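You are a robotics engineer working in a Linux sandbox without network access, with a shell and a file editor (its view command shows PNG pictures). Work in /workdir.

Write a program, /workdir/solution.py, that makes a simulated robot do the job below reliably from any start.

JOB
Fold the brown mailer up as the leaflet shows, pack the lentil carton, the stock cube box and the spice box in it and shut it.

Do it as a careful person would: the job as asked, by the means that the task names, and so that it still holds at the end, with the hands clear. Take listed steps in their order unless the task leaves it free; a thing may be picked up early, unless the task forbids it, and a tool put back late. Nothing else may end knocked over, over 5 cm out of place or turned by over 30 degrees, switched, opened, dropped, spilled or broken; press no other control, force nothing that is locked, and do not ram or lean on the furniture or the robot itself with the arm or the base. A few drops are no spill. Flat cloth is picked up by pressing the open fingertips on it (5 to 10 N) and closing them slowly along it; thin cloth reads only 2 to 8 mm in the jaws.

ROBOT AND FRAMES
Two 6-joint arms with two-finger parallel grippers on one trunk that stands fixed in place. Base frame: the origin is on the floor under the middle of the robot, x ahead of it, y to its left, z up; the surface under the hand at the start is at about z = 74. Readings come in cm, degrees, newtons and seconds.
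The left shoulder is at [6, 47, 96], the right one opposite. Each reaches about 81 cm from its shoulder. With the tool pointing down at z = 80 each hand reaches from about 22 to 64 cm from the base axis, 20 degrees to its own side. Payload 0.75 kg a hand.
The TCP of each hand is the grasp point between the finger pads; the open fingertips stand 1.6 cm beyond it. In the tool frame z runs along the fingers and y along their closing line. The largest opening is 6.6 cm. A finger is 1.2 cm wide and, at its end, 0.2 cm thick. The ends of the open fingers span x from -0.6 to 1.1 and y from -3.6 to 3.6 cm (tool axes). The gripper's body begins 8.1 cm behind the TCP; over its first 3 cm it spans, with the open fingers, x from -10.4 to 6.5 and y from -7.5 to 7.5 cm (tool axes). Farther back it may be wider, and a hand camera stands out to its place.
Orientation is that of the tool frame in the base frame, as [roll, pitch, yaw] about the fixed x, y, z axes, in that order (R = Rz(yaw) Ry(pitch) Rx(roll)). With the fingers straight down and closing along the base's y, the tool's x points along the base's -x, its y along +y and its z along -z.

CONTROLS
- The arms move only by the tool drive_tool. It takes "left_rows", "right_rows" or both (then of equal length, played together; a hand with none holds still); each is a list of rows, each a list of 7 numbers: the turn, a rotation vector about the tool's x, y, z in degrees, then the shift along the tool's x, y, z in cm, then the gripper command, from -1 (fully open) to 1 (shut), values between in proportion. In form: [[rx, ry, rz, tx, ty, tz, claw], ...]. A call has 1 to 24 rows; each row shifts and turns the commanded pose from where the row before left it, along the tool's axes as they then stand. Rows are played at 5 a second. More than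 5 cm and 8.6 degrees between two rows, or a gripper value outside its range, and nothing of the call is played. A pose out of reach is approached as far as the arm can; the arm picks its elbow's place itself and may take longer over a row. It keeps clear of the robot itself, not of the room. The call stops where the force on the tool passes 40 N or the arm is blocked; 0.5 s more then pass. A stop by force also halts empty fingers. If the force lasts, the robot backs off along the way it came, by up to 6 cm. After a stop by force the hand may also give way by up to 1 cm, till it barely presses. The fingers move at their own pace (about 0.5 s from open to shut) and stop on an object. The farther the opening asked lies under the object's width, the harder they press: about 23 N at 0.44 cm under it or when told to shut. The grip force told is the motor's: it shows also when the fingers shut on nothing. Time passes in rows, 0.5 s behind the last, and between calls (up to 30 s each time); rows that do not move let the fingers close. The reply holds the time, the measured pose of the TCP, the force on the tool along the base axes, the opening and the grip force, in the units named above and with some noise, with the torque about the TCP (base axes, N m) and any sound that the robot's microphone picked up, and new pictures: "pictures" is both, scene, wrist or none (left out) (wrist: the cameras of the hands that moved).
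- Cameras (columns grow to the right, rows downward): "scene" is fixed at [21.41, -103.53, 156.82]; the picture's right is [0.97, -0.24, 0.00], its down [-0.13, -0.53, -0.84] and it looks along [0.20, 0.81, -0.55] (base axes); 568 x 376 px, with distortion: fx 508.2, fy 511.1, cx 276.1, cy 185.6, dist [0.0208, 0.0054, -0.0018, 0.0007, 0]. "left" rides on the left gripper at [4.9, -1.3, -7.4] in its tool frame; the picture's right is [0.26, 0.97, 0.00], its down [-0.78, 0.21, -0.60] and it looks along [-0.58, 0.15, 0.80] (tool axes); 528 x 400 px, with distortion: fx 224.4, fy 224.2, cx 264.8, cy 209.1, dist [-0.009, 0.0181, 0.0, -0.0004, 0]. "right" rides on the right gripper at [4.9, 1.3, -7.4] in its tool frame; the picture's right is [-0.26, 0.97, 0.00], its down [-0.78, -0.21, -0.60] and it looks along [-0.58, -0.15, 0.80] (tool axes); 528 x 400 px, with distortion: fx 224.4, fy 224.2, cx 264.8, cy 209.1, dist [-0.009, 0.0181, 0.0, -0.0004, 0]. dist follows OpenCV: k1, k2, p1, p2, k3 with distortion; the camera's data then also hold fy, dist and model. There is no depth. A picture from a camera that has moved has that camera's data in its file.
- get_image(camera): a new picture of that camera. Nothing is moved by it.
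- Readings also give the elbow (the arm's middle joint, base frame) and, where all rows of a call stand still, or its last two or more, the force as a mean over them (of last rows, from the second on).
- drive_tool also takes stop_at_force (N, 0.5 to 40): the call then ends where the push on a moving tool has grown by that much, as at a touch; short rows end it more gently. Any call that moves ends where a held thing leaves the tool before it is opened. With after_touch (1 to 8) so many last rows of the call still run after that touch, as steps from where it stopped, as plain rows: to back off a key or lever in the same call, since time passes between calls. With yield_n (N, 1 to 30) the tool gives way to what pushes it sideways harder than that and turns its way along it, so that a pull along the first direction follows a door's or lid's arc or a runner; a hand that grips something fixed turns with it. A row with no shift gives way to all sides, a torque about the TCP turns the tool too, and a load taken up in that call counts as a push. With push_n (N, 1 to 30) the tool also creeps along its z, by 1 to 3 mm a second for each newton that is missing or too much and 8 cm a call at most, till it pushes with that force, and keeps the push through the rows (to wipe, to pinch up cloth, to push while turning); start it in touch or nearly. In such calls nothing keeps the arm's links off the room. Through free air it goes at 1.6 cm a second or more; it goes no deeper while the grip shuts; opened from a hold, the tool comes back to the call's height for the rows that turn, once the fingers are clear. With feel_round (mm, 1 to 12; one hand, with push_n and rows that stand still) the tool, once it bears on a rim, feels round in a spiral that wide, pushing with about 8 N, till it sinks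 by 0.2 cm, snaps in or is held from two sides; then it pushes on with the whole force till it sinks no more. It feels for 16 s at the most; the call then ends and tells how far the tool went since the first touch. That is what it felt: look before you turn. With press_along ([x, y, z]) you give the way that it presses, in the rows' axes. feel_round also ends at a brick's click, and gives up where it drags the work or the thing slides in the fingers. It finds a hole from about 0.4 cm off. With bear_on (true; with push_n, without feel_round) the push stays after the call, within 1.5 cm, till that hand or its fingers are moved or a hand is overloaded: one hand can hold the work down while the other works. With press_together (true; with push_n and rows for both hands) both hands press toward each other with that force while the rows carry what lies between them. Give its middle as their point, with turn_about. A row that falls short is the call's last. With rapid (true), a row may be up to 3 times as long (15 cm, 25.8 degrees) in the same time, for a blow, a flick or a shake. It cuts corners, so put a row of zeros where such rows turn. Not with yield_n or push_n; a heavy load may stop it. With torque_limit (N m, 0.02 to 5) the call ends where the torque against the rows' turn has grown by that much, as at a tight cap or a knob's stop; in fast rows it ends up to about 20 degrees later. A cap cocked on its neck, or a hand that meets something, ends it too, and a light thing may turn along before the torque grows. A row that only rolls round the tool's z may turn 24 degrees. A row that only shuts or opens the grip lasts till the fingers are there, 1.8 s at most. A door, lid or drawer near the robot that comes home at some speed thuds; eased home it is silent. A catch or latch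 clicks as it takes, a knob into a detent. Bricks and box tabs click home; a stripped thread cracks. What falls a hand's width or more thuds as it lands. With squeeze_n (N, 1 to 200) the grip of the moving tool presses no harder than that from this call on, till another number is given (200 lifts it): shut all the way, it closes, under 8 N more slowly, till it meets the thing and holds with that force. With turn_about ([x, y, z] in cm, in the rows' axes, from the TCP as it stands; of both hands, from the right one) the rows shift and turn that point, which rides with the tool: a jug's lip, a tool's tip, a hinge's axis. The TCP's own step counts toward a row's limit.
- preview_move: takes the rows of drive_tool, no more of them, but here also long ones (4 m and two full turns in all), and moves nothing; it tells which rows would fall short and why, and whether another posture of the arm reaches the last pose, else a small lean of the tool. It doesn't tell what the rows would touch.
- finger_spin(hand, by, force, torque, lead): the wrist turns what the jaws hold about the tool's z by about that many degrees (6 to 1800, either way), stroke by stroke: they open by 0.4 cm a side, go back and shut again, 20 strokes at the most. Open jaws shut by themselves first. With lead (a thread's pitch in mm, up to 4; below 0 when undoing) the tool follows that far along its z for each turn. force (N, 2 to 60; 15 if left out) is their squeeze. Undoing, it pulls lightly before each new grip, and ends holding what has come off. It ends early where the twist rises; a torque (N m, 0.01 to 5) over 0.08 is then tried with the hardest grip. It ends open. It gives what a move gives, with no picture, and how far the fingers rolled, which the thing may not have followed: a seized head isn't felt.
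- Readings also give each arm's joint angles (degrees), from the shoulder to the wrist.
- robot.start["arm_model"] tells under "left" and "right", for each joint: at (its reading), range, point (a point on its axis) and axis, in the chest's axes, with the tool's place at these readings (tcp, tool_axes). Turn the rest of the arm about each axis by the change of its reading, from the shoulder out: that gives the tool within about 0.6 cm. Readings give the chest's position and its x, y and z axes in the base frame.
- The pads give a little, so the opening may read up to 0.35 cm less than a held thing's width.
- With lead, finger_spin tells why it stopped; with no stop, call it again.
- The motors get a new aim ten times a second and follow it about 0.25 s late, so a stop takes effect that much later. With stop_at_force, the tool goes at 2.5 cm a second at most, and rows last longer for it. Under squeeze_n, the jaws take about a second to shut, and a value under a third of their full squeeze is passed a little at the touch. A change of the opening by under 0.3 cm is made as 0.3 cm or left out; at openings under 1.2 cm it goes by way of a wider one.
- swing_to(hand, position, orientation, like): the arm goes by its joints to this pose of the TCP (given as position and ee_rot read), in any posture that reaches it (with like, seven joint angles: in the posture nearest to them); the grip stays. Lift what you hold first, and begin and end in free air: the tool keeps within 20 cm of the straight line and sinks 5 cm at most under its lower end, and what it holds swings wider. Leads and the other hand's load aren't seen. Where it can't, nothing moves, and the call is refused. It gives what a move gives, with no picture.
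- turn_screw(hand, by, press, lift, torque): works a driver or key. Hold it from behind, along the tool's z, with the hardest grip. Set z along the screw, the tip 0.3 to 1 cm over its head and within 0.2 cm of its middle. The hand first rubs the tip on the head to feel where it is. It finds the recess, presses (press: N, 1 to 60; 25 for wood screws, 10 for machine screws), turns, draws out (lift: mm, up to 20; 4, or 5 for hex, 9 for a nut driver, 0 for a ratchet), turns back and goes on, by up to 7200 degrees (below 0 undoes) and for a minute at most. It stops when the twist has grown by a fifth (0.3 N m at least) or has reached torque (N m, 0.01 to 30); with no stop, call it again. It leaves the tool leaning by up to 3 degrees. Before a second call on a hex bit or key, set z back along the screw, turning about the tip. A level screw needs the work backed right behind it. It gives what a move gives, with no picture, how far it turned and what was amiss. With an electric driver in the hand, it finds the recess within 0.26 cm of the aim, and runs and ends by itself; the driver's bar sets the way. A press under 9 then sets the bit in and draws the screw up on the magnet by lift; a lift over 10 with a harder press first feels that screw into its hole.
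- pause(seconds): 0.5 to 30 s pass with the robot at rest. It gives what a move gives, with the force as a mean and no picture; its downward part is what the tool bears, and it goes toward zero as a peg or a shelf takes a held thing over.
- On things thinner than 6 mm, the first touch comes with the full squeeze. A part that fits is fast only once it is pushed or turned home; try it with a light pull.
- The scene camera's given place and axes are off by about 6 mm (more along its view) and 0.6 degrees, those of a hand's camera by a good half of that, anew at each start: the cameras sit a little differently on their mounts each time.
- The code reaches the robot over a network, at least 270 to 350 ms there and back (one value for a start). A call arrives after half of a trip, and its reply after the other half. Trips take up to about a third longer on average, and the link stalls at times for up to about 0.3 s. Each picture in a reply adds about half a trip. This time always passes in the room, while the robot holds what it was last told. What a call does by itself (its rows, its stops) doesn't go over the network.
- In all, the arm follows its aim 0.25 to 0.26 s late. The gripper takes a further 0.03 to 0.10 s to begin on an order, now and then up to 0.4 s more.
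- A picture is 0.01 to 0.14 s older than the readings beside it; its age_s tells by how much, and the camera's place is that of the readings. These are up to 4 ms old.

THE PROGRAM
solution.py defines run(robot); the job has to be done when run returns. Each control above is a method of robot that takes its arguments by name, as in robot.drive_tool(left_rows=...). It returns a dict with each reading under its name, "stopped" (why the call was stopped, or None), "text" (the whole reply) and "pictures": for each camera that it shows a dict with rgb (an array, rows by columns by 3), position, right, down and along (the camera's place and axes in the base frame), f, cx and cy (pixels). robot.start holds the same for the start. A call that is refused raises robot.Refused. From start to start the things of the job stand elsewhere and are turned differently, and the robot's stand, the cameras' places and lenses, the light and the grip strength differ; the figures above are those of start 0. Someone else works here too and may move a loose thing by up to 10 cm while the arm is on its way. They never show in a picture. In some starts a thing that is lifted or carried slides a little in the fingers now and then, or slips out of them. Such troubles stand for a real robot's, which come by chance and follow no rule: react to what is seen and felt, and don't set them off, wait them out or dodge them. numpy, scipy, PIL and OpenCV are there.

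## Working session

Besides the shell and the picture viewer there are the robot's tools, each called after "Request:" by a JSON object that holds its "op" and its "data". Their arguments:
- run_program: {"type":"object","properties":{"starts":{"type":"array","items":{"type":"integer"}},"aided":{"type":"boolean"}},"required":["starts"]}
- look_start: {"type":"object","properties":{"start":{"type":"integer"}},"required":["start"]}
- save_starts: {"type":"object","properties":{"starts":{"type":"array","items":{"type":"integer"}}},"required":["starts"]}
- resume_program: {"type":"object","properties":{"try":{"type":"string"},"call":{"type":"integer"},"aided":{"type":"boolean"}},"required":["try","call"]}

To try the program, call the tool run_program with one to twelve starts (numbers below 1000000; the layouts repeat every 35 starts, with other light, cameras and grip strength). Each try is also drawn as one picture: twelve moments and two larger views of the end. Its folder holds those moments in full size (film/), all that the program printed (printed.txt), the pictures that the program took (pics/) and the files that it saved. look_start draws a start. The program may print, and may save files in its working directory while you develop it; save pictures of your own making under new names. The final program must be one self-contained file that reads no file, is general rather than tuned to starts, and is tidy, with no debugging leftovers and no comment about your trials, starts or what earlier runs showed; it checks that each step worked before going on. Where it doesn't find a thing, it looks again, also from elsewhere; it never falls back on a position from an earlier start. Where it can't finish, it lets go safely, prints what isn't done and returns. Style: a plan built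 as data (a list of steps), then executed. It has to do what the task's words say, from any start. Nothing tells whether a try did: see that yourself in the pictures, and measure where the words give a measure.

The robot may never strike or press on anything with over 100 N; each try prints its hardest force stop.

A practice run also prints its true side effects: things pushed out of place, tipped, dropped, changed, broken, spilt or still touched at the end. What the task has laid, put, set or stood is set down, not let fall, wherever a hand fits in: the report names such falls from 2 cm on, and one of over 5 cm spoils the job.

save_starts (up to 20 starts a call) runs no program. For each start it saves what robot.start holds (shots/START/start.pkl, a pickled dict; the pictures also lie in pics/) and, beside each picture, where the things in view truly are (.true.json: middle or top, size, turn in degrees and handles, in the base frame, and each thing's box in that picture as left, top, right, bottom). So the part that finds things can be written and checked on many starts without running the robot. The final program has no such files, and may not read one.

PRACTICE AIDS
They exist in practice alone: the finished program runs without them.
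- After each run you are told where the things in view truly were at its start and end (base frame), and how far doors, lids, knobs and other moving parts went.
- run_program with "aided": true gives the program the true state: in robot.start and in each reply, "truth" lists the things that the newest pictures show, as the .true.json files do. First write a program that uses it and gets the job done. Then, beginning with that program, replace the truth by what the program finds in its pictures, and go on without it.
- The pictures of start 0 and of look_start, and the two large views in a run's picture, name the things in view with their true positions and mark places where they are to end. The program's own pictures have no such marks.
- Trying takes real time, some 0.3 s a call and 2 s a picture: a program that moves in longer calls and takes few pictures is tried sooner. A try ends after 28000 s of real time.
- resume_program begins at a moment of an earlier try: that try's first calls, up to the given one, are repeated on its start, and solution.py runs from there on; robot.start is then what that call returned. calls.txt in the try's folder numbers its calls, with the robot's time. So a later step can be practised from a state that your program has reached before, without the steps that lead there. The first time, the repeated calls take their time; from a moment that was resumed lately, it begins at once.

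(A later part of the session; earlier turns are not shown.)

```bash
cd /workdir && cat src/a_geom.py src/b_model.py src/c_cam.py
```

```text
"""Fold a roll-end mailer, pack three small boxes in it and shut it, with two soft arms.

Lengths are in cm and angles in degrees.  The mailer's frame has its origin on the table under the
middle of the floor panel, x toward the lid, y to the left and z up.
"""
import re
from contextlib import suppress
from typing import Callable, NamedTuple

import cv2
import numpy as np
from scipy.ndimage import map_coordinates

TABLE = 74.0
HANDS = ("left", "right")
SIDE = {"left": 1, "right": -1}
X, Y, Z = np.eye(3)


class Failed(Exception):
    """A step could not be done."""


# ---------------------------------------------------------------- geometry

def vec(*values):
    return np.array(values, float)


def unit(v):
    v = np.asarray(v, float)
    return v / np.linalg.norm(v, axis=-1, keepdims=True)


def sind(angle):
    return np.sin(np.radians(angle))


def cosd(angle):
    return np.cos(np.radians(angle))


def turn(rotvec):
    """The rotation matrix of a rotation vector in degrees."""
    return cv2.Rodrigues(np.radians(np.asarray(rotvec, float)))[0]


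def rotvec(matrix):
    return np.degrees(cv2.Rodrigues(np.ascontiguousarray(matrix))[0].ravel())


def rot_x(angle):
    return turn([angle, 0, 0])


def rot_y(angle):
    return turn([0, angle, 0])


def rot_z(angle):
    return turn([0, 0, angle])


def nearest_rotation(matrix):
    u, _, vt = np.linalg.svd(np.asarray(matrix, float))
    return u @ vt


class Frame:
    """A place with three axes."""

    def __init__(self, p=(0, 0, 0), R=None):
        self.p = np.asarray(p, float)
        self.R = np.eye(3) if R is None else R

    def __matmul__(self, other):
        return Frame(self.p + self.R @ other.p, self.R @ other.R)

    def inverse(self):
        return Frame(-self.R.T @ self.p, self.R.T)

    def out(self, points):
        """Points of this frame, in the frame it is given in."""
        return np.asarray(points, float) @ self.R.T + self.p

    def into(self, points):
        return (np.asarray(points, float) - self.p) @ self.R

    def nudged(self, six):
        """Shifted by the first three numbers and turned by the last three, in its own axes."""
        return self @ Frame(six[:3], turn(six[3:]))

    @property
    def yaw(self):
        return np.degrees(np.arctan2(self.R[1, 0], self.R[0, 0]))

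    def shifted(self, x, y, yaw):
        """Slid over the table and turned about the upright."""
        return Frame(self.p + vec(x, y, 0), rot_z(yaw) @ self.R)

    def toward(self, other, share):
        return Frame(self.p + share * (other.p - self.p), self.R @ turn(share * rotvec(self.R.T @ other.R)))


def on_table(x, y, yaw):
    return Frame([x, y, TABLE], rot_z(yaw))


def near(a, b, distance, angle):
    gap = a.inverse() @ b
    return np.hypot(*gap.p[:2]) < distance and abs(gap.yaw) < angle


def least_squares(residuals, x, rounds=4):
    """Gauss-Newton steps; returns the solution and its information matrix."""
    x = np.array(x, float)
    for _ in range(rounds):
        r = residuals(x)
        J = np.array([residuals(x + 1e-4 * e) - r for e in np.eye(len(x))]).T / 1e-4
        information = J.T @ J
        x -= np.linalg.solve(information + 1e-9 * np.eye(len(x)), J.T @ r)
    return x, information


def climb(score, x, steps, scales):
    """Changes one number at a time, by ever smaller steps, while the score grows."""
    x = np.array(x, float)
    best = score(x)
    for scale in scales:
        for _ in range(8):
            before = best
            for change in np.r_[np.diag(steps), -np.diag(steps)] * scale:
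                result = score(x + change)
                if result > best:
                    best, x = result, x + change
            if best == before:
                break
    return x, best

# ---------------------------------------------------------------- the mailer

CARD = 0.3
RIM = 6.1


def both_halves(half):
    return half + [(x, -y) for x, y in reversed(half)]


def make_panels():
    """name: (parent, a point of the crease, its axis, outline), all as the blank lies flat."""
    panels = {
        "floor": (None, None, None, both_halves([(-5.9, 9.82), (5.9, 9.82)])),
        "front": ("floor", (-5.9, 0), (0, 1, 0), both_halves([(-10.65, 0.3), (-11.05, 0.87), (-11.68, 1.05),
                                                             (-11.68, 9.5), (-5.9, 9.5)])),
        "back": ("floor", (5.9, 0), (0, -1, 0), both_halves([(5.9, 9.5), (11.7, 9.5)])),
        "lid": ("back", (11.7, 0), (0, -1, 0), both_halves([(11.7, 8.72), (23.18, 8.72)])),
        "flap": ("lid", (23.18, 0), (0, -1, 0), both_halves([(23.18, 8.25), (26.1, 8.25), (27.06, 8.05),
                                                            (27.72, 7.63), (28.17, 6.97), (28.4, 5.94)])),
    }
    ear = [(6.35, 9.5), (6.35, 14.7), (6.72, 15.03), (9.93, 15.03), (11.3, 12.55), (11.5, 9.5)]
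    wing = [(12.1, 8.72), (12.3, 9.64), (12.77, 10.5), (13.76, 11.59), (15.4, 12.78), (16.97, 13.63),
            (20.83, 13.6), (22.55, 8.72)]
    for hand, s in SIDE.items():
        for name, parent, crease, outline in (
                ("front ear", "front", 9.5, [(-x, y) for x, y in ear]),
                ("back ear", "back", 9.5, ear),
                ("outer", "floor", 9.82, [(-6.02, 9.82), (-6.02, 15.63), (6.02, 15.63), (6.02, 9.82)]),
                ("top", hand + " outer", 15.63, [(-5.68, 15.63), (-5.68, 16.32), (5.68, 16.32), (5.68, 15.63)]),
                ("inner", hand + " top", 16.32, [(-5.66, 16.32), (-5.33, 21.97), (5.33, 21.97), (5.66, 16.32)]),
                ("wing", "lid", 8.72, wing)):
            panels[f"{hand} {name}"] = (parent, (0, s * crease), (s, 0, 0), [(x, s * y) for x, y in outline])
    return panels


PANELS = make_panels()
TABS = [(x, s * 22.1) for x in (-3.1, 3.1) for s in (1, -1)]


def panel_frames(angles):
    """For each panel, the frame that takes its points from the flat blank to where they are now."""
    frames = {}
    for name, (parent, point, axis, _) in PANELS.items():
        if parent is None:
            frames[name] = Frame()
        else:
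            R = turn(angles.get(name, 0.0) * np.array(axis))
            pivot = vec(*point, CARD / 2)
            frames[name] = frames[parent] @ Frame(pivot - R @ pivot, R)
    return frames


def outline_raster(outline, scale=20):
    raster = np.zeros((50 * scale, 50 * scale), np.uint8)
    cv2.fillPoly(raster, [np.round((np.array(outline) + (15, 25)) * scale * 16).astype(np.int32)], 1, shift=4)
    return raster > 0


RASTERS = {name: outline_raster(panel[3]) for name, panel in PANELS.items()}


def in_panel(name, points):
    """Which points of the flat blank lie in this panel."""
    index = np.clip(np.round((points[..., :2] + (15, 25)) * 20), 0, 999).astype(int)
    return RASTERS[name][index[..., 1], index[..., 0]]


def panel_edges(name, step=0.45):
    """Points along a panel's outline, with the outward direction at each."""
    outline = np.c_[PANELS[name][3], np.full(len(PANELS[name][3]), CARD / 2)]
    points, outward = [], []
    for a, b in zip(outline, np.roll(outline, -1, axis=0)):
        count = max(1, int(np.linalg.norm(b - a) / step))
        normal = unit(np.cross(b - a, [0, 0, 1]))
        if in_panel(name, (a + b) / 2 + 0.15 * normal):
            normal = -normal
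        for share in (np.arange(count) + 0.5) / count:
            point = a + share * (b - a)
            if not any(abs(point[0] - x) < 1.5 and abs(point[1] - y) < 0.3 for x, y in TABS):
                points.append(point)
                outward.append(normal)
    return np.array(points), np.array(outward)


EDGES = {name: panel_edges(name) for name in PANELS}


def first_hit(frames, origin, rays):
    """How far along each ray the first panel lies (inf for none), and that panel's number."""
    depth = np.full(rays.shape[:-1], np.inf)
    which = np.full(rays.shape[:-1], -1)
    for number, (name, frame) in enumerate(frames.items()):
        start, along = frame.into(origin), rays @ frame.R
        t = (CARD / 2 - start[2]) / np.where(abs(along[..., 2]) < 1e-6, 1e-6, along[..., 2])
        hit = (t > 0) & (t < depth) & in_panel(name, start + t[..., None] * along)
        depth[hit], which[hit] = t[hit], number
    return depth, which


# ---------------------------------------------------------------- pictures

TABLE_COLOUR = vec(0.96, 1, 1.02)


class Picture:
    """A picture with its lens.  Its frame (x right, y down, z along) is the best estimate so far."""

    def __init__(self, data, frame, hand=None, joints=None, balance=1.0):
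        self.rgb = (np.asarray(data["rgb"]) * balance).astype(np.float32)
        self.focal = vec(data["f"], data.get("fy", data["f"]))
        self.centre = vec(data["cx"], data["cy"])
        self.dist = np.array(data.get("dist", np.zeros(5)), float)
        self.frame, self.hand, self.joints = frame, hand, joints
        self.size = vec(self.rgb.shape[1], self.rgb.shape[0])
        self.grey = self.rgb.mean(axis=2)
        self.warmth = (self.rgb[..., 0] - self.rgb[..., 2]) / (self.grey + 15)
        self.green = (self.rgb[..., 1] - (self.rgb[..., 0] + self.rgb[..., 2]) / 2) / (self.grey + 15)
        hsv = cv2.cvtColor(cv2.GaussianBlur(self.rgb, (0, 0), 0.6), cv2.COLOR_RGB2HSV)
        self.hue, self.saturation = (hsv[..., 0] + 60) % 360 - 60, hsv[..., 1]
        red, green, blue = np.moveaxis(self.rgb, 2, 0)
        black = (red < 85) & (red - blue < 12 + 0.3 * self.grey) & (green - red < 8 + 0.1 * self.grey)
        robot = cv2.morphologyEx(black.astype(np.uint8), cv2.MORPH_OPEN, np.ones((6, 6), np.uint8))
        self.free = 1.0 - cv2.dilate(robot, np.ones((7, 7), np.uint8))
        self.cool, self.warm = self.table_and_card_warmth()
        brown = np.clip(2 * (self.warmth - self.cool) / (self.warm - self.cool) - 1, -1, 1)
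        self.brown = (brown * self.free * ((brown < 0) | (abs(self.hue - 36) < 12))).astype(np.float32)

    def work_area(self):
        """A sample of the bright pixels that look onto the middle of the table, as an index."""
        pixels = np.stack(np.meshgrid(np.arange(4, self.size[0], 5), np.arange(4, self.size[1], 5)), axis=-1)
        spots = self.on_level(pixels, TABLE)
        use = (abs(spots[..., 0] - 41) < 23) & (abs(spots[..., 1]) < 34) & (self.sample(self.grey, pixels) > 105)
        return tuple(pixels[use].astype(int).T[::-1])

    def white_balance(self):
        """Gains that undo this camera's colour cast: the table, which is the coolest large thing, gets its own colour."""
        area = self.work_area()
        if len(area[0]) < 100:
            return 1.0
        table = abs(self.warmth[area] - np.percentile(self.warmth[area], 15)) < 0.03
        colour = np.median(self.rgb[area][table], axis=0)
        return TABLE_COLOUR / colour * colour.mean() / TABLE_COLOUR.mean()

    def table_and_card_warmth(self):
        """The two colours that fill the work area, in the light of this picture."""
        area = self.work_area()
        warmth = self.warmth[area]
        warmth, cool, warm = warmth[(abs(self.green[area]) < 0.07) & (abs(warmth - 0.12) < 0.35)], -0.04, 0.26
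        for _ in range(4):
            low = warmth < cool + 0.14
            cool = np.median(warmth[low]) if low.sum() > 25 else cool
            warm = np.percentile(warmth[~low], 35) if (~low).sum() > 25 else cool + 0.3
        return cool, float(np.clip(warm, cool + 0.2, cool + 0.36))

    def on_level(self, pixels, z):
        rays = self.rays(pixels) @ self.frame.R.T
        return self.frame.p + rays * ((z - self.frame.p[2]) / np.minimum(rays[..., 2:], -1e-3))

    def project(self, points, frame=None):
        q = (frame or self.frame).into(points)
        xy = q[..., :2] / np.maximum(q[..., 2:], 0.5)
        xy = xy / np.maximum(1, np.linalg.norm(xy, axis=-1, keepdims=True) / 2.0)
        x, y = xy[..., 0], xy[..., 1]
        k1, k2, p1, p2, k3 = self.dist
        r2 = x * x + y * y
        radial = 1 + r2 * (k1 + r2 * (k2 + r2 * k3))
        bent = np.stack([x * radial + 2 * p1 * x * y + p2 * (r2 + 2 * x * x),
                         y * radial + 2 * p2 * x * y + p1 * (r2 + 2 * y * y)], axis=-1)
        return bent * self.focal + self.centre

    def rays(self, pixels):
        """Unit directions through these pixels, in the camera's axes."""
        pixels = np.asarray(pixels, float)
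        plain = ((pixels - self.centre) / self.focal).reshape(-1, 1, 2)
        xy = cv2.undistortPoints(plain, np.eye(3), self.dist).reshape(pixels.shape)
        return unit(np.concatenate([xy, np.ones_like(xy[..., :1])], axis=-1))

    def inside(self, pixels, margin=3):
        return ((pixels > margin) & (pixels < self.size - 1 - margin)).all(axis=-1)

    @staticmethod
    def sample(image, pixels):
        return map_coordinates(image, [pixels[..., 1], pixels[..., 0]], order=1, mode="nearest")

    def normals(self, points, tangents, outward, frame=None):
        """Pixels of edge points, and the unit normals of the edge there that point outward."""
        pixels = self.project(points, frame)
        along = self.project(points + 0.01 * tangents, frame) - pixels + 1e-9
        normal = unit(along[:, ::-1] * (1, -1))
        side = ((self.project(points + 0.01 * outward, frame) - pixels) * normal).sum(axis=1)
        return pixels, normal * np.where(side < 0, -1, 1)[:, None]


def given_frame(data):
    return Frame(data["position"], nearest_rotation(np.array([data["right"], data["down"], data["along"]]).T))


def find_steps(profiles, offsets, width, allowed=None):
    """Where each profile falls most steeply (to a fraction of a sample), and by how much."""
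    total = np.cumsum(np.pad(profiles, ((0, 0), (width + 1, width)), mode="edge"), axis=1)
    n = profiles.shape[1]
    fall = (total[:, width:width + n] - total[:, :n] - total[:, 2 * width + 1:] + total[:, width + 1:width + 1 + n]) / width
    score = fall * (1 - 0.35 * (offsets / offsets[-1]) ** 2)
    best = np.clip((score if allowed is None else np.where(allowed, score, -1e3)).argmax(axis=1), 1, n - 2)
    rows = np.arange(len(best))
    a, b, c = (fall[rows, best + k] for k in (-1, 0, 1))
    fraction = np.clip((a - c) / (2 * np.minimum(a - 2 * b + c, -1e-9)), -1, 1)
    peak = (b >= a) & (b >= c) & (True if allowed is None else allowed[rows, best])
    return offsets[best] + fraction * (offsets[1] - offsets[0]), np.where(peak, b, 0.0)


def finger_edges(opening):
    """Points on the outline of both fingers as a hand camera sees it, in the tool's frame."""
    points, tangents, outward = [], [], []
    for s in (-1, 1):
        near, far, back, pad, middle = (vec(x, s * (opening / 2 + y), z) for x, y, z in (
            (0.892, 0.034, 1.737), (-0.094, -0.005, 1.643), (1.708, 1.663, -2.2), (-1.56, 0.383, -2.6),
            (0.3, 0.5, -0.5)))
        for a, b, shares in ((near, far, np.linspace(0.2, 0.8, 6)), (near, back, np.linspace(0.05, 0.95, 12)),
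                             (far, pad, np.linspace(0.05, 0.95, 12))):
            for share in shares:
                points.append(a + share * (b - a))
                tangents.append(unit(b - a))
                outward.append(unit(points[-1] - middle))
    return np.array(points), np.array(tangents), np.array(outward)


def fit_mount(picture, mount, opening):
    """Where the camera truly sits on the hand, from the dark fingers in its picture."""
    points, tangents, outward = finger_edges(opening)
    spread = vec(0.3, 0.3, 0.35, 0.22, 0.22, 0.22)
    change = np.zeros(6)
    for reach in (32, 24, 14, 8, 4, 3):
        pixels, normal = picture.normals(points, tangents, outward, mount.nudged(change))
        offsets = np.arange(-reach, reach + 0.1, 0.5)
        grey = picture.sample(picture.grey, pixels[:, None] + offsets[:, None] * normal[:, None])
        dark = np.roll(grey, 5, axis=1) < 80
        shift, fall = find_steps(-grey, offsets, 3, dark if reach > 4 else None)
        seen = pixels + shift[:, None] * normal
        weight = (fall > 25) / 0.4

        def gaps(x):
            return ((picture.project(points, mount.nudged(x)) - seen) * normal).sum(axis=1)
        for _ in range(3):
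            robust = weight / np.sqrt(1 + (gaps(change) / (0.2 * reach)) ** 2)
            change, _ = least_squares(lambda x: np.r_[gaps(x) * robust, x / spread], change, 1)
    return mount.nudged(change), np.mean((weight > 0) & (abs(gaps(change)) < 1))


def skyline(picture, box, angles, camera):
    """The edge points of the mailer that this picture should show against the background."""
    frames = panel_frames(angles)
    eye = box.into(camera.p)
    names, flat, points, tangents, outward = [], [], [], [], []
    for name, frame in frames.items():
        edge, normal = EDGES[name]
        names += [name] * len(edge)
        tangent = np.cross(normal, [0, 0, 1])
        sight = unit(edge - frame.into(eye))
        across = unit(np.cross(sight, tangent))
        across *= np.where((across * normal).sum(axis=1) < 0, -1, 1)[:, None]
        facing = (sight * normal).sum(axis=1) < 0
        lift = np.sign(across[:, 2]) * np.where(facing, 0.25, 1.0) * CARD / 2
        flat.append(edge + lift[:, None] * vec(0, 0, 1))
        points.append(frame.out(flat[-1]))
        tangents.append(tangent @ frame.R.T)
        outward.append(across @ frame.R.T)
    flat, points, tangents, outward = map(np.concatenate, (flat, points, tangents, outward))
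    distance = np.linalg.norm(points - eye, axis=1)
    keep = picture.inside(picture.project(box.out(points), camera))
    for gap in (0.25, 0.6):
        keep &= np.isinf(first_hit(frames, eye, unit(points + gap * outward - eye))[0])
    keep &= abs(first_hit(frames, eye, unit(points - 0.3 * outward - eye))[0] - distance) < 3
    return np.array(names)[keep], flat[keep], points[keep], tangents[keep], outward[keep]


def measure_skyline(picture, box, angles, reach, camera):
    """Looks along the edge normals for the step from brown card to the cooler background.

    Returns the panel, flat place, pixel and normal of each edge point found, and how many were in clear view.
    """
    names, flat, points, tangents, outward = skyline(picture, box, angles, camera)
    if not len(names):
        return names, flat, np.zeros((0, 2)), np.zeros((0, 2)), 0
    pixels, normal = picture.normals(box.out(points), tangents @ box.R.T, outward @ box.R.T, camera)
    offsets = np.arange(-reach - 1, reach + 1.1, 0.5)
    line = pixels[:, None] + offsets[:, None] * normal[:, None]
    warmth = picture.sample(picture.warmth, line)
    clear = (picture.sample(picture.free, line) > 0.99) & picture.inside(line)
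    shift, fall = find_steps(np.clip(warmth, picture.cool, picture.warm), offsets, 4, clear)
    good = fall > 0.4 * (picture.warm - picture.cool)
    in_view = int(clear[:, len(offsets) // 2].sum())
    return names[good], flat[good], (pixels + shift[:, None] * normal)[good], normal[good], in_view
```

```bash
cd /workdir && cat src/d_arm.py src/e_cell.py
```

```text
# ---------------------------------------------------------------- arms

JOINTS = [0, 1, 3, 4, 5, 6]
TIP = Frame([0.4, 0, 1.68])
WIDEST = 6.6
FRICTION = vec(0.15, 0, 0.38, 0.17, 0.21, 0.12)
FRICTION_PER_LEVER = vec(0, 0.0165, 0, 0, 0, 0)
SAG_PER_LEVER = vec(0, 0.022, 0.016, 0.047, 0.025, 0)
STIFFNESS = vec(110, 670, 575, 200, 95, 26)


def read_frame(reply, hand):
    roll, pitch, yaw = reply[hand + "_ee_rot"]
    return Frame(reply[hand + "_position"], rot_z(yaw) @ rot_y(pitch) @ rot_x(roll))


def roll_pitch_yaw(R):
    return np.degrees([np.arctan2(R[2, 1], R[2, 2]), -np.arcsin(R[2, 0]), np.arctan2(R[1, 0], R[0, 0])]).tolist()


class Arm:
    """The kinematics of one arm, and what has been learnt about how far its readings are off."""

    def __init__(self, hand, start):
        model = start["arm_model"][hand]
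        chest = Frame(start["chest position"], nearest_rotation(np.array(start["chest axes"]).T))
        self.hand = hand
        self.rest = np.array(model["at"])[JOINTS]
        self.limits = np.array(model["range"])[JOINTS]
        self.points = chest.out(np.array(model["point"])[JOINTS])
        self.axes = unit(np.array(model["axis"])[JOINTS] @ chest.R.T)
        self.rest_tool = chest @ Frame(model["tcp"], nearest_rotation(np.array(model["tool_axes"]).T))
        self.errors = np.zeros(12)
        self.joints = self.rest
        self.read(start)
        self.mount = self.nominal(self.joints).inverse() @ given_frame(start["pictures"][hand])
        self.command = read_frame(start, hand)
        self.aim = self.joints.copy()
        self.lag = np.zeros(6)
        self.push = np.zeros(3)
        self.opening = WIDEST

    def read(self, reply):
        guess = np.array(reply[self.hand + "_joint angles"])[JOINTS]
        exact, _ = self.solve(read_frame(reply, self.hand), guess)
        self.joints = exact if abs(exact - guess).max() < 1 else guess
        self.width = reply[self.hand + "_width"]
        self.force = np.array(reply[self.hand + "_wrist_force"])

    def chain(self, joints):
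        frame, points, axes = Frame(), [], []
        for point, axis, angle in zip(self.points, self.axes, joints - self.rest):
            points.append(frame.out(point))
            axes.append(frame.R @ axis)
            R = turn(axis * angle)
            frame = frame @ Frame(point - R @ point, R)
        return frame @ self.rest_tool, np.array(points), np.array(axes)

    def nominal(self, joints):
        return self.chain(joints)[0]

    def solve(self, tool, joints):
        """Joint angles near the given ones that put the tool there, and by how much they miss."""
        for _ in range(60):
            now, points, axes = self.chain(joints)
            miss = np.r_[tool.p - now.p, 20 * np.radians(rotvec(tool.R @ now.R.T))]
            if np.linalg.norm(miss) < 0.003:
                break
            J = np.r_[np.cross(axes, now.p - points).T, 20 * axes.T]
            step = np.degrees(np.linalg.solve(J.T @ J + 0.3 * np.eye(6), J.T @ miss))
            joints = np.clip(joints + step * min(1, 15 / abs(step).max()), *self.limits.T)
        return joints, np.linalg.norm(miss)

    def levers(self, joints):
        """The lever of the hand's weight about each joint."""
        tool, points, axes = self.chain(joints)
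        return (np.cross(tool.out([0, 0, -10]) - points, [0, 0, -1]) * axes).sum(axis=1)

    def friction(self, joints):
        """By how much each joint trails its command."""
        return FRICTION + FRICTION_PER_LEVER * abs(self.levers(joints))

    def lead(self, lag, joints, new):
        """How far the command has to be ahead of each joint after this step."""
        friction = self.friction(new)
        return np.clip(lag + 8 * (new - joints), -friction, friction)

    def slip(self, joints, errors):
        """True minus read joint angles: an offset for each, and a sag that grows with the lever of the hand."""
        sag = np.zeros(6)
        sag[[1, 2, 4]] = errors[6:9] * self.levers(joints)[[1, 2, 4]] / (50, 30, 10)
        return errors[:6] + sag

    def true_tool(self, joints, errors=None):
        errors = self.errors if errors is None else errors
        return self.nominal(joints + self.slip(joints, errors)) @ Frame(errors[9:12])

    def joints_for(self, tip, near):
        """The readings at which the fingertips truly stand there."""
        true, miss = self.solve(tip @ TIP.inverse() @ Frame(-self.errors[9:12]), near + self.slip(near, self.errors))
        return true - self.slip(true - self.errors[:6], self.errors), miss

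    def posture_for(self, tip, wrist=1):
        """Readings for that pose with the wrist bent the usual way (1) or the other way (-1), if there are any."""
        for roll in (0, -120, 120):
            joints, miss = self.joints_for(tip, vec(35, 30, 110, 30 if wrist > 0 else -90, 45 * wrist, roll))
            if miss < 0.1 and joints[4] * wrist > 0:
                return joints
        return None

    def margin(self, tip):
        """How many degrees that pose lies from the joints' limits and from a straight or twisted wrist."""
        joints = self.posture_for(tip)
        if joints is None:
            return -1
        return min(joints[4], 135 - abs(joints[3]), *(joints - self.limits[:, 0]), *(self.limits[:, 1] - joints))

    def command_for(self, joints, lag, push):
        """The pose to ask for, so that the soft joints come to these angles and the tips push with that force."""
        tool, points, axes = self.chain(joints)
        give = np.cross(axes, tool.out(TIP.p) - points) @ push / STIFFNESS
        return self.nominal(joints + lag - SAG_PER_LEVER * self.levers(joints) + give)

    def row_to(self, frame, opening):
        """The row of drive_tool that takes the command there, or as far as one row may."""
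        step = self.command.inverse() @ frame
        spin = rotvec(step.R)
        share = min(1, 8.5 / max(np.linalg.norm(spin), 1e-9), 4.9 / max(np.linalg.norm(step.p), 1e-9))
        self.command, self.opening = self.command.nudged(share * np.r_[step.p, spin]), opening
        return np.r_[share * spin, share * step.p, np.clip(1 - 2 * opening / WIDEST, -1, 1)].tolist()

    @property
    def tip(self):
        return self.true_tool(self.joints) @ TIP


# ---------------------------------------------------------------- moving and looking

class Stopped(Failed):
    """A move ended early."""


class Goal(NamedTuple):
    """Where the fingertips are to be, how far open, how fast they go there (cm a row) and their push (N)."""
    tip: Frame
    opening: float = None
    pace: float = 2.5
    push: np.ndarray = np.zeros(3)


class Cell:
    """The robot, with its estimates of its own errors and of where the mailer is."""

    def __init__(self, robot):
        self.robot = robot
        self.reply = robot.start
        self.arms = {hand: Arm(hand, robot.start) for hand in HANDS}
        self.hands = {hand: Hand(self, hand) for hand in HANDS}
        self.scene = given_frame(robot.start["pictures"]["scene"])
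        self.balance = {camera: Picture(data, given_frame(data)).white_balance()
                        for camera, data in robot.start["pictures"].items()}
        self.box = on_table(0, 0, 0)
        self.angles = {}
        self.locked = set()
        self.felt = set()
        self.goods = {}
        self.inside = []
        self.views = []
        self.clicks = 0
        self.moved = ()

    def take(self, reply):
        self.clicks += "".join(re.findall("heard: .*", reply.get("text", ""))).count("click")
        if "left_position" in reply:
            self.reply = reply
            for arm in self.arms.values():
                arm.read(reply)
        return reply

    def picture(self, camera, reply=None):
        data = (reply or self.take(self.robot.get_image(camera=camera)))["pictures"][camera]
        if camera == "scene":
            return Picture(data, self.scene, balance=self.balance[camera])
        arm = self.arms[camera]
        return Picture(data, arm.true_tool(arm.joints) @ arm.mount, camera, arm.joints, self.balance[camera])

    def planned_tip(self, hand):
        arm = self.arms[hand]
        return arm.true_tool(arm.aim) @ TIP

    def sample_paths(self, paths):
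        """One (tip, opening, push) a row for each hand.

        The hands pass their n-th goals together, and wait at sharp corners, which the trailing arm would cut.
        """
        rows = {hand: [] for hand in paths}
        last = {hand: (self.planned_tip(hand), self.arms[hand].opening, self.arms[hand].push) for hand in paths}
        speeds = np.zeros((len(paths), 3))
        for index in range(max(map(len, paths.values()))):
            goals = {hand: path[min(index, len(path) - 1)] for hand, path in paths.items()}
            count = 1
            for hand, goal in goals.items():
                tip, _, push = last[hand]
                swing = np.linalg.norm(rotvec(tip.R.T @ goal.tip.R)) / min(7.0, 2 + 3 * goal.pace)
                travel = np.linalg.norm(goal.tip.p - tip.p) / goal.pace
                count = max(count, int(np.ceil(max(travel, swing, np.linalg.norm(goal.push - push) / 3) - 1e-6)))
            before, speeds = speeds, np.array([goal.tip.p - last[hand][0].p for hand, goal in goals.items()]) / count
            jolt = np.minimum(np.linalg.norm(speeds - before, axis=1), 1.4 * np.linalg.norm(before, axis=1)).max()
            for hand, goal in goals.items():
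                tip, opening, push = last[hand]
                rows[hand] += [last[hand]] * int(jolt / 1.3)
                last[hand] = (goal.tip, opening if goal.opening is None else goal.opening, goal.push)
                rows[hand] += [(tip.toward(goal.tip, share), last[hand][1], push + share * (goal.push - push))
                               for share in np.arange(1, count + 1) / count]
        return rows

    def play(self, commands, carrying=False, **options):
        """Sends the hands through these commanded (frame, opening) pairs.

        Card may slide out of the fingers on the way, which stops both arms; they then go on as they were told.
        """
        while any(commands.values()):
            rows = {hand + "_rows": [self.arms[hand].row_to(*command) for command in frames[:24]]
                    for hand, frames in commands.items()}
            reply = self.take(self.robot.drive_tool(pictures="none", **rows, **options))
            played = 24
            if reply["stopped"] or "out of reach" in reply["text"]:
                slid = re.search(r"row (\d+).*held thing left", reply["stopped"] or "")
                if carrying or not slid:
                    self.forget_aims()
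                    raise Stopped(reply["stopped"] or "a pose was out of reach")
                played = int(slid.group(1)) - 1
                for hand, arm in self.arms.items():
                    try:
                        self.command(hand, commands[hand][played][0] if hand in commands else arm.command, arm.joints)
                    except self.robot.Refused:
                        arm.command = arm.command_for(arm.joints, 0, np.zeros(3))
            commands = {hand: frames[played:] for hand, frames in commands.items()}

    def command(self, hand, frame, like):
        """Goes there by the joints, which also tells exactly what pose the arm is commanded to."""
        for _ in range(3):
            reply = self.take(self.robot.swing_to(hand=hand, position=frame.p.tolist(),
                                                  orientation=roll_pitch_yaw(frame.R),
                                                  like=np.insert(like, 2, 0).tolist()))
            if "held thing left" not in (reply["stopped"] or ""):
                break
        self.arms[hand].command = frame
        if reply["stopped"]:
            self.forget_aims()
            raise Stopped(reply["stopped"])

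    def move(self, settle=0, **given):
        """Moves through a list of goals for each hand named, leading each joint by its friction."""
        paths = {hand: given.pop(hand) for hand in HANDS if hand in given}
        commands, ends, self.moved = {}, {}, tuple(paths)
        for hand, rows in self.sample_paths(paths).items():
            arm, commands[hand] = self.arms[hand], []
            joints, lag = arm.aim, arm.lag
            for tip, opening, push in rows:
                new, miss = arm.joints_for(tip, joints)
                if miss > 0.5:
                    raise Failed(f"the {hand} hand cannot reach {np.round(tip.p, 1)}")
                joints, lag = new, arm.lead(lag, joints, new)
                commands[hand].append((arm.command_for(joints, lag, push), opening))
            ends[hand] = (joints, lag, push)
        for hand, end in ends.items():
            self.arms[hand].aim, self.arms[hand].lag, self.arms[hand].push = end
        self.play(commands, **given)
        if settle:
            self.settle(paths, settle)

    def swing(self, hand, tip, wrist=1):
        """Goes there through free air, in the posture with the wrist bent that way."""
        arm = self.arms[hand]
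        joints = arm.posture_for(tip, wrist)
        if joints is None:
            raise Failed(f"the {hand} hand cannot reach {np.round(tip.p, 1)}")
        lag = arm.lead(0, arm.joints, joints)
        self.command(hand, arm.command_for(joints, lag, np.zeros(3)), joints)
        arm.aim, arm.lag, arm.push = joints, lag, np.zeros(3)

    def forget_aims(self):
        """After a stop both arms are told to stay where they are."""
        for arm in self.arms.values():
            arm.aim, arm.lag, arm.push = arm.joints, np.zeros(6), np.zeros(3)
            arm.command = arm.command_for(arm.aim, arm.lag, arm.push)

    def settle(self, hands, tolerance):
        """Pushes the joints that friction has left short of their aim."""
        for _ in range(5):
            commands = {}
            for hand in hands:
                arm = self.arms[hand]
                if self.hands[hand].shortfall > tolerance:
                    short, friction = arm.aim - arm.joints, arm.friction(arm.aim)
                    leading = np.sign(short) * arm.lag > 0.6 * friction
                    pushed = np.where(leading, arm.lag + short, 0.85 * np.sign(short) * friction)
                    arm.lag = np.clip(np.where(abs(short) > 0.04, pushed, arm.lag), -friction - 1, friction + 1)
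                    commands[hand] = [(arm.command_for(arm.aim, arm.lag, arm.push), arm.opening)]
            if not commands:
                return
            self.play(commands)


def tool_axes(pointing, camera_side):
    """The tool's axes with the fingers pointing that way and the hand camera toward that side."""
    z = unit(pointing)
    y = unit(np.cross(z, camera_side))
    return np.array([np.cross(y, z), y, z]).T


def posture(heading, lean=0.0, roll=0.0):
    """Fingers leaning by `lean` toward `heading` with the camera behind them, then rolled about themselves."""
    return rot_z(heading) @ rot_y(-lean) @ np.diag([-1.0, 1, -1]) @ rot_z(roll)


MIRROR = np.diag([1.0, -1, 1])


class Hand:
    """One hand at the mailer.  Poses are written for the right hand and mirrored for the left."""

    def __init__(self, cell, name):
        self.cell, self.name, self.arm = cell, name, cell.arms[name]
        self.mirror = np.eye(3) if name == "right" else MIRROR
        self.holds = None

    @property
    def other(self):
        return self.cell.hands["left" if self.name == "right" else "right"]

    def at(self, p, axes, opening=None, pace=2.5, push=(0, 0, 0), finger=None, frame=None):
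        """A goal in the mailer's frame for the point between the tips, or for the tip that lies toward `finger`."""
        frame = frame or self.cell.box
        R = axes if np.ndim(axes) == 2 else posture(*axes)
        if finger is not None:
            p = p - np.sign(R[:, 1] @ finger) * R[:, 1] * opening / 2
        tip = Frame(self.mirror @ p, self.mirror @ R @ self.mirror)
        return Goal(frame @ tip, opening, pace, frame.R @ self.mirror @ push)

    def here(self, shift=(0, 0, 0), opening=None, pace=2.5, push=(0, 0, 0), back=0.0):
        """A goal next to the present aim: shifted in the mailer's axes, and drawn back along the fingers."""
        tip, axes = self.cell.planned_tip(self.name), self.cell.box.R @ self.mirror
        return Goal(Frame(tip.p + axes @ shift - back * tip.R[:, 2], tip.R), opening, pace, axes @ push)

    def fingertip(self, finger):
        """Where in the mailer's frame the tip is that lies toward `finger`."""
        tip = self.cell.box.inverse() @ self.arm.tip
        side = np.sign(tip.R[:, 1] @ self.mirror @ finger)
        return self.mirror @ tip.out(side * Y * self.arm.width / 2)

    @property
    def is_over_box(self):
        return (abs(self.cell.box.into(self.arm.tip.p)) < (8, 13, 14)).all()

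    @property
    def is_clear(self):
        """Whether the hand is empty and well away from the table and the mailer."""
        _, y, z = self.fingertip(Y)
        return not self.holds and z > 10 and y < -18

    @property
    def held_up(self):
        """How far above their aim the fingertips stand."""
        return self.arm.tip.p[2] - self.cell.planned_tip(self.name).p[2]

    @property
    def shortfall(self):
        return np.linalg.norm(self.arm.tip.p - self.cell.planned_tip(self.name).p)

    def go(self, *goals, **options):
        self.cell.move(**{self.name: goals}, **options)

    def swing(self, goal, wrist=1):
        self.cell.swing(self.name, goal.tip, wrist)


def both(cell, path, **options):
    """Moves both hands along the same path, mirrored."""
    cell.move(**{name: path(hand) for name, hand in cell.hands.items()}, **options)
```

```bash
cd /workdir && cat src/f_find.py src/g_track.py
```

```text
# ---------------------------------------------------------------- finding the blank, and calibrating on it

def top_view(picture, z, step):
    """The pixels of a grid on a level plane, with which of them the picture shows."""
    x, y = np.meshgrid(np.arange(5, 80, step), np.arange(-50, 50, step), indexing="ij")
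    grid = np.stack([x, y, np.full_like(x, z)], axis=-1)
    pixels = picture.project(grid)
    return grid, pixels, picture.inside(pixels) & (picture.sample(picture.free, pixels) > 0.99)


def find_blank(pictures):
    """The place of the flat blank that best matches the brown in these pictures, and how well it does."""
    step, evidence = 0.5, 0
    for picture in pictures:
        grid, pixels, shown = top_view(picture, TABLE + CARD, step)
        brown = (picture.sample(picture.warmth, pixels) - picture.cool) / (picture.warm - picture.cool)
        brown[(abs(picture.sample(picture.green, pixels)) > 0.09) | (brown > 2.2)] = 0
        evidence = evidence + shown * np.clip(2 * brown - 1, -1, 1)
    evidence = np.pad(np.clip(evidence, -1, 1), 64).astype(np.float32)
    x, y = np.meshgrid(*[np.arange(-64, 65) * step] * 2, indexing="ij")
    best = (-1, None)
    for yaw in np.arange(-60, 61, 2.0):
        flat = np.stack([x, y, 0 * x], axis=-1) @ rot_z(yaw)
        card = np.any([in_panel(name, flat) for name in PANELS], axis=0).astype(np.uint8)
        rim = cv2.dilate(card, np.ones((9, 9), np.uint8)) - card
        match = cv2.matchTemplate(evidence, card.astype(np.float32) - rim, cv2.TM_CCORR) / (card.sum() + rim.sum())
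        index = np.unravel_index(match.argmax(), match.shape)
        if match[index] > best[0]:
            best = (match[index], on_table(*grid[index][:2], yaw))
    return best[1], best[0]


def fit_camera(picture, box, angles, spread, reaches):
    """Moves the picture's frame till the mailer's edges fit; returns the fit's information and its size."""
    start, change = picture.frame, np.zeros(6)
    for reach in reaches:
        _, flat, seen, normal, _ = measure_skyline(picture, box, angles, reach, picture.frame)
        points = box.out(flat)

        def gaps(x):
            return ((picture.project(points, start.nudged(x)) - seen) * normal).sum(axis=1)
        for _ in range(3):
            weight = 1 / (1 + (gaps(change) / (0.25 * reach)) ** 2)
            change, information = least_squares(lambda x: np.r_[gaps(x) * weight, x / spread], change, 1)
        picture.frame = start.nudged(change)
    return information, int((abs(gaps(change)) < 0.7).sum())


def add_view(cell, picture, rough):
    """Keeps a picture of the flat blank for the calibration, if enough of its outline fits."""
    spread = vec(0.8, 0.8, 0.8, 2.5, 2.5, 2.5) if rough else vec(0.4, 0.4, 0.4, 1, 1, 1)
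    information, count = fit_camera(picture, cell.box, {}, spread, (24, 16, 10, 6, 3, 3) if rough else (10, 6, 3, 3))
    if count >= 50:
        floor = np.diag(vec(0.05, 0.05, 0.05, 0.15, 0.15, 0.15) ** 2) * (1 if picture.hand else 0.05)
        weight = np.linalg.cholesky(np.linalg.inv(np.linalg.inv(information) + floor)).T
        cell.views.append((picture.hand, picture.joints, cell.box.inverse() @ picture.frame, weight))
    return count >= 50


def calibrate(cell):
    """Fits both arms' errors, the scene camera and the blank's place to all views of the flat blank."""
    scene = given_frame(cell.robot.start["pictures"]["scene"])
    spread = np.r_[np.tile([1.0, 1.0, 1.2, 2.5, 2.0, 2.5, 0.3, 0.3, 0.3, 0.06, 0.06, 0.12], 2),
                   [0.5, 0.5, 0.8, 0.4, 0.4, 0.4], [20, 20, 40]]
    start = cell.box

    def unpack(x):
        return {"left": x[:12], "right": x[12:24]}, scene.nudged(x[24:30]), start.nudged([*x[30:32], 0, 0, 0, x[32]])

    def misfits(x):
        errors, scene_frame, box = unpack(x)
        result = []
        for hand, joints, seen, weight in cell.views:
            arm = cell.arms.get(hand)
            camera = arm.true_tool(joints, errors[hand]) @ arm.mount if hand else scene_frame
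            gap = (box @ seen).inverse() @ camera
            result.append(weight @ np.r_[gap.p, rotvec(gap.R)])
        return np.array(result)

    x, trust = np.zeros(33), np.ones((len(cell.views), 1))
    for _ in range(4):
        x, _ = least_squares(lambda x: np.r_[(misfits(x) * trust).ravel(), x / spread], x, 1)
        sizes = np.linalg.norm(misfits(x), axis=1, keepdims=True)
        trust = 1 / np.sqrt(1 + (sizes / 6) ** 2)
    errors, cell.scene, cell.box = unpack(x)
    for hand, arm in cell.arms.items():
        arm.errors = errors[hand]
    return sizes.ravel()


LOOKOUTS = [((-2, -17, 19), (50, -5, 0)), ((0, -15, 9), (90, 0, 0)), ((-1, -12, 9), (90, 35, 70)),
            ((-4, -8, 9), (10, 20, 0)), ((2, -10, 9), (70, 35, -60))]


def survey(cell):
    """Finds the blank and learns each arm's errors from several views of it."""
    cell.views = []
    for hand, arm in cell.arms.items():
        arm.mount, share = fit_mount(cell.picture(hand), arm.mount, arm.width)
        if share < 0.5:
            raise Failed(f"the {hand} camera does not show its fingers")
    pictures = [cell.picture(camera) for camera in ("scene", *HANDS)]
    cell.box, _ = find_blank(pictures)
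    for picture in pictures:
        add_view(cell, picture, True)
    calibrate(cell)
    for hand, arm in cell.arms.items():
        cell.swing(hand, arm.tip)
    for number, (p, angles) in enumerate(LOOKOUTS):
        centre = on_table(min(cell.box.p[0], 34), cell.box.p[1] / 2, 0)
        both(cell, lambda hand: [hand.at(p, angles, WIDEST, 4, frame=centre)])
        for hand in HANDS:
            add_view(cell, cell.picture(hand), number < 2)
        calibrate(cell)
    both(cell, lambda hand: [hand.here((0, -6, 6))])


def is_surveyed(cell):
    """Whether the arms were calibrated on enough views of the blank, and it still lies where it did then."""
    before = cell.box
    look(cell)
    return near(before, cell.box, 0.5, 1.5) and all(sum(view[0] == hand for view in cell.views) > 3 for hand in HANDS)


# ---------------------------------------------------------------- following the mailer as it is folded

RIMS = {name: np.concatenate([np.linspace([*a, CARD / 2], [*b, CARD / 2], 1 + int(np.hypot(*np.subtract(b, a)) / 3),
                                          endpoint=False) for a, b in zip(panel[3], np.roll(panel[3], -1, axis=0))])
        for name, panel in PANELS.items()}
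RIM_ENDS = np.cumsum([len(rim) for rim in RIMS.values()])[:-1]


def mailer_rims(box, angles):
    frames = panel_frames(angles)
    return box.out(np.concatenate([frames[name].out(rim) for name, rim in RIMS.items()]))


def mailer_mask(picture, rims, shrink=1):
    """The pixels that the mailer covers, in the picture shrunk by that factor."""
    mask = np.zeros(picture.grey[::shrink, ::shrink].shape, np.uint8)
    for rim in np.split(np.round(16 / shrink * picture.project(rims)).astype(np.int32), RIM_ENDS):
        cv2.fillPoly(mask, [rim], 1, shift=4)
    return mask


def rough_fit(pictures, box, angles, doubts):
    """Climbs to the place and angles that cover most brown; very doubtful angles are tried over their whole range."""
    names = list(doubts)
    spread = np.r_[2.0, 2.0, 6.0, [doubts[name] for name in names]]
    start = np.r_[0.0, 0.0, 0.0, [angles.get(name, 0.0) for name in names]]

    browns = [picture.brown[::2, ::2] * (2 * np.linalg.norm(picture.frame.p - box.p) / picture.focal[0]) ** 2
              for picture in pictures]

    def score(x):
        rims = mailer_rims(box.shifted(*x[:3]), {**angles, **dict(zip(names, x[3:]))})
        fit = sum(brown[mailer_mask(picture, rims, 2) > 0].sum() for picture, brown in zip(pictures, browns))
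        return fit - 1.5 * np.minimum(((x - start) / spread) ** 2, 3).sum()

    best, x = score(start), start
    for scale in (2, 1, 1, 0.5, 0.25):
        for _ in range(5):
            before = best
            for index, step in enumerate(scale * np.r_[1.5, 1.5, 4, np.full(len(names), 6)]):
                values = [x[index] - step, x[index] + step]
                if spread[index] >= 25 and scale >= 1:
                    values = np.arange(-10, 111, 8)
                elif index >= 3 and scale > 1:
                    values = []
                for value in values:
                    trial = np.r_[x[:index], value, x[index + 1:]]
                    result = score(trial)
                    if result > best:
                        best, x = result, trial
            if best < before + 2:
                break
    return box.shifted(*x[:3]), {**angles, **dict(zip(names, x[3:]))}


def fine_fit(pictures, box, angles, expected, doubts):
    """Fits the place and the angles to the edges against the background; also tells what share of them fits."""
    names = list(doubts)
    count = 3 + len(names)
    wobble = [[0.12] * 3 + [0.35] * 3 if picture.hand else [0.05] * 3 + [0.04] * 3 for picture in pictures]
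    spread = np.concatenate([[1.0, 1.0, 3.0], [doubts[name] for name in names], *wobble])
    prior = np.zeros(len(spread))
    prior[3:count] = [expected.get(name, 0.0) for name in names]
    x = np.zeros(len(spread))
    x[3:count] = [angles.get(name, 0.0) for name in names]
    cameras = [picture.frame for picture in pictures]

    def unpack(x):
        return box.shifted(*x[:3]), {**angles, **dict(zip(names, x[3:count]))}, [
            camera.nudged(six) for camera, six in zip(cameras, x[count:].reshape(-1, 6))]

    def gaps(x):
        place, folds, frames = unpack(x)
        panels, result = panel_frames(folds), []
        for picture, frame, (owners, flat, seen, normal, _) in zip(pictures, frames, edges):
            points = flat.copy()
            for name in set(owners):
                points[owners == name] = panels[name].out(flat[owners == name])
            result.append(((picture.project(place.out(points), frame) - seen) * normal).sum(axis=1))
        return np.concatenate(result)

    for reach in (4.0, 2.5, 2.0):
        place, folds, frames = unpack(x)
        edges, scale = [], []
        for picture, frame in zip(pictures, frames):
            size = 3 if picture.hand else 1
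            edges.append(measure_skyline(picture, place, folds, reach * size, frame))
            scale += [0.3 * reach * size] * len(edges[-1][0])
        scale = np.array(scale)
        for _ in range(2):
            weight = 1 / (scale * (1 + (gaps(x) / scale) ** 2))
            x, information = least_squares(lambda x: np.r_[gaps(x) * weight, (x - prior) / spread], x, 1)
    place, folds, _ = unpack(x)
    return place, folds, (abs(gaps(x)) < scale).sum() / max(80, sum(edge[4] for edge in edges))


READY = [((-7, -21, 15), (75, 10, 0)), ((-3, -25, 11), (95, 30, 0)), ((-8, -13, 21), (30, 0, 0))]


def make_ready(hand, number=0):
    """Takes a hand that is in free air to where its camera sees the mailer."""
    centre = on_table(np.clip(hand.cell.box.p[0], 32, 42), np.clip(hand.cell.box.p[1], -4, 8), 0)
    goal = hand.at(*READY[number], WIDEST, frame=centre)
    hand.swing(goal)
    if hand.arm.opening < WIDEST:
        hand.go(goal)


def look(cell, expected=None, extra=()):
    """Finds the mailer's place and folds anew; the folds in `expected` have just been worked on."""
    angles = {**cell.angles, **(expected or {})}
    doubts = {name: 30 if name in (expected or {}) else 4 for name in angles if name not in cell.locked}
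    for number in range(len(READY)):
        for hand in cell.hands.values():
            make_ready(hand, number)
        pictures = [*map(cell.picture, ("scene", *HANDS)), *extra]
        for x, y in ((0, 0), (7, 0), (-7, 0), (0, 7), (0, -7)):
            box, folds = rough_fit(pictures, cell.box.shifted(x, y, 0), angles, doubts)
            box, folds, share = fine_fit(pictures, box, folds, angles, doubts)
            if share > 0.5:
                cell.box, cell.angles = box, folds
                return
    raise Failed("the mailer cannot be made out")
```

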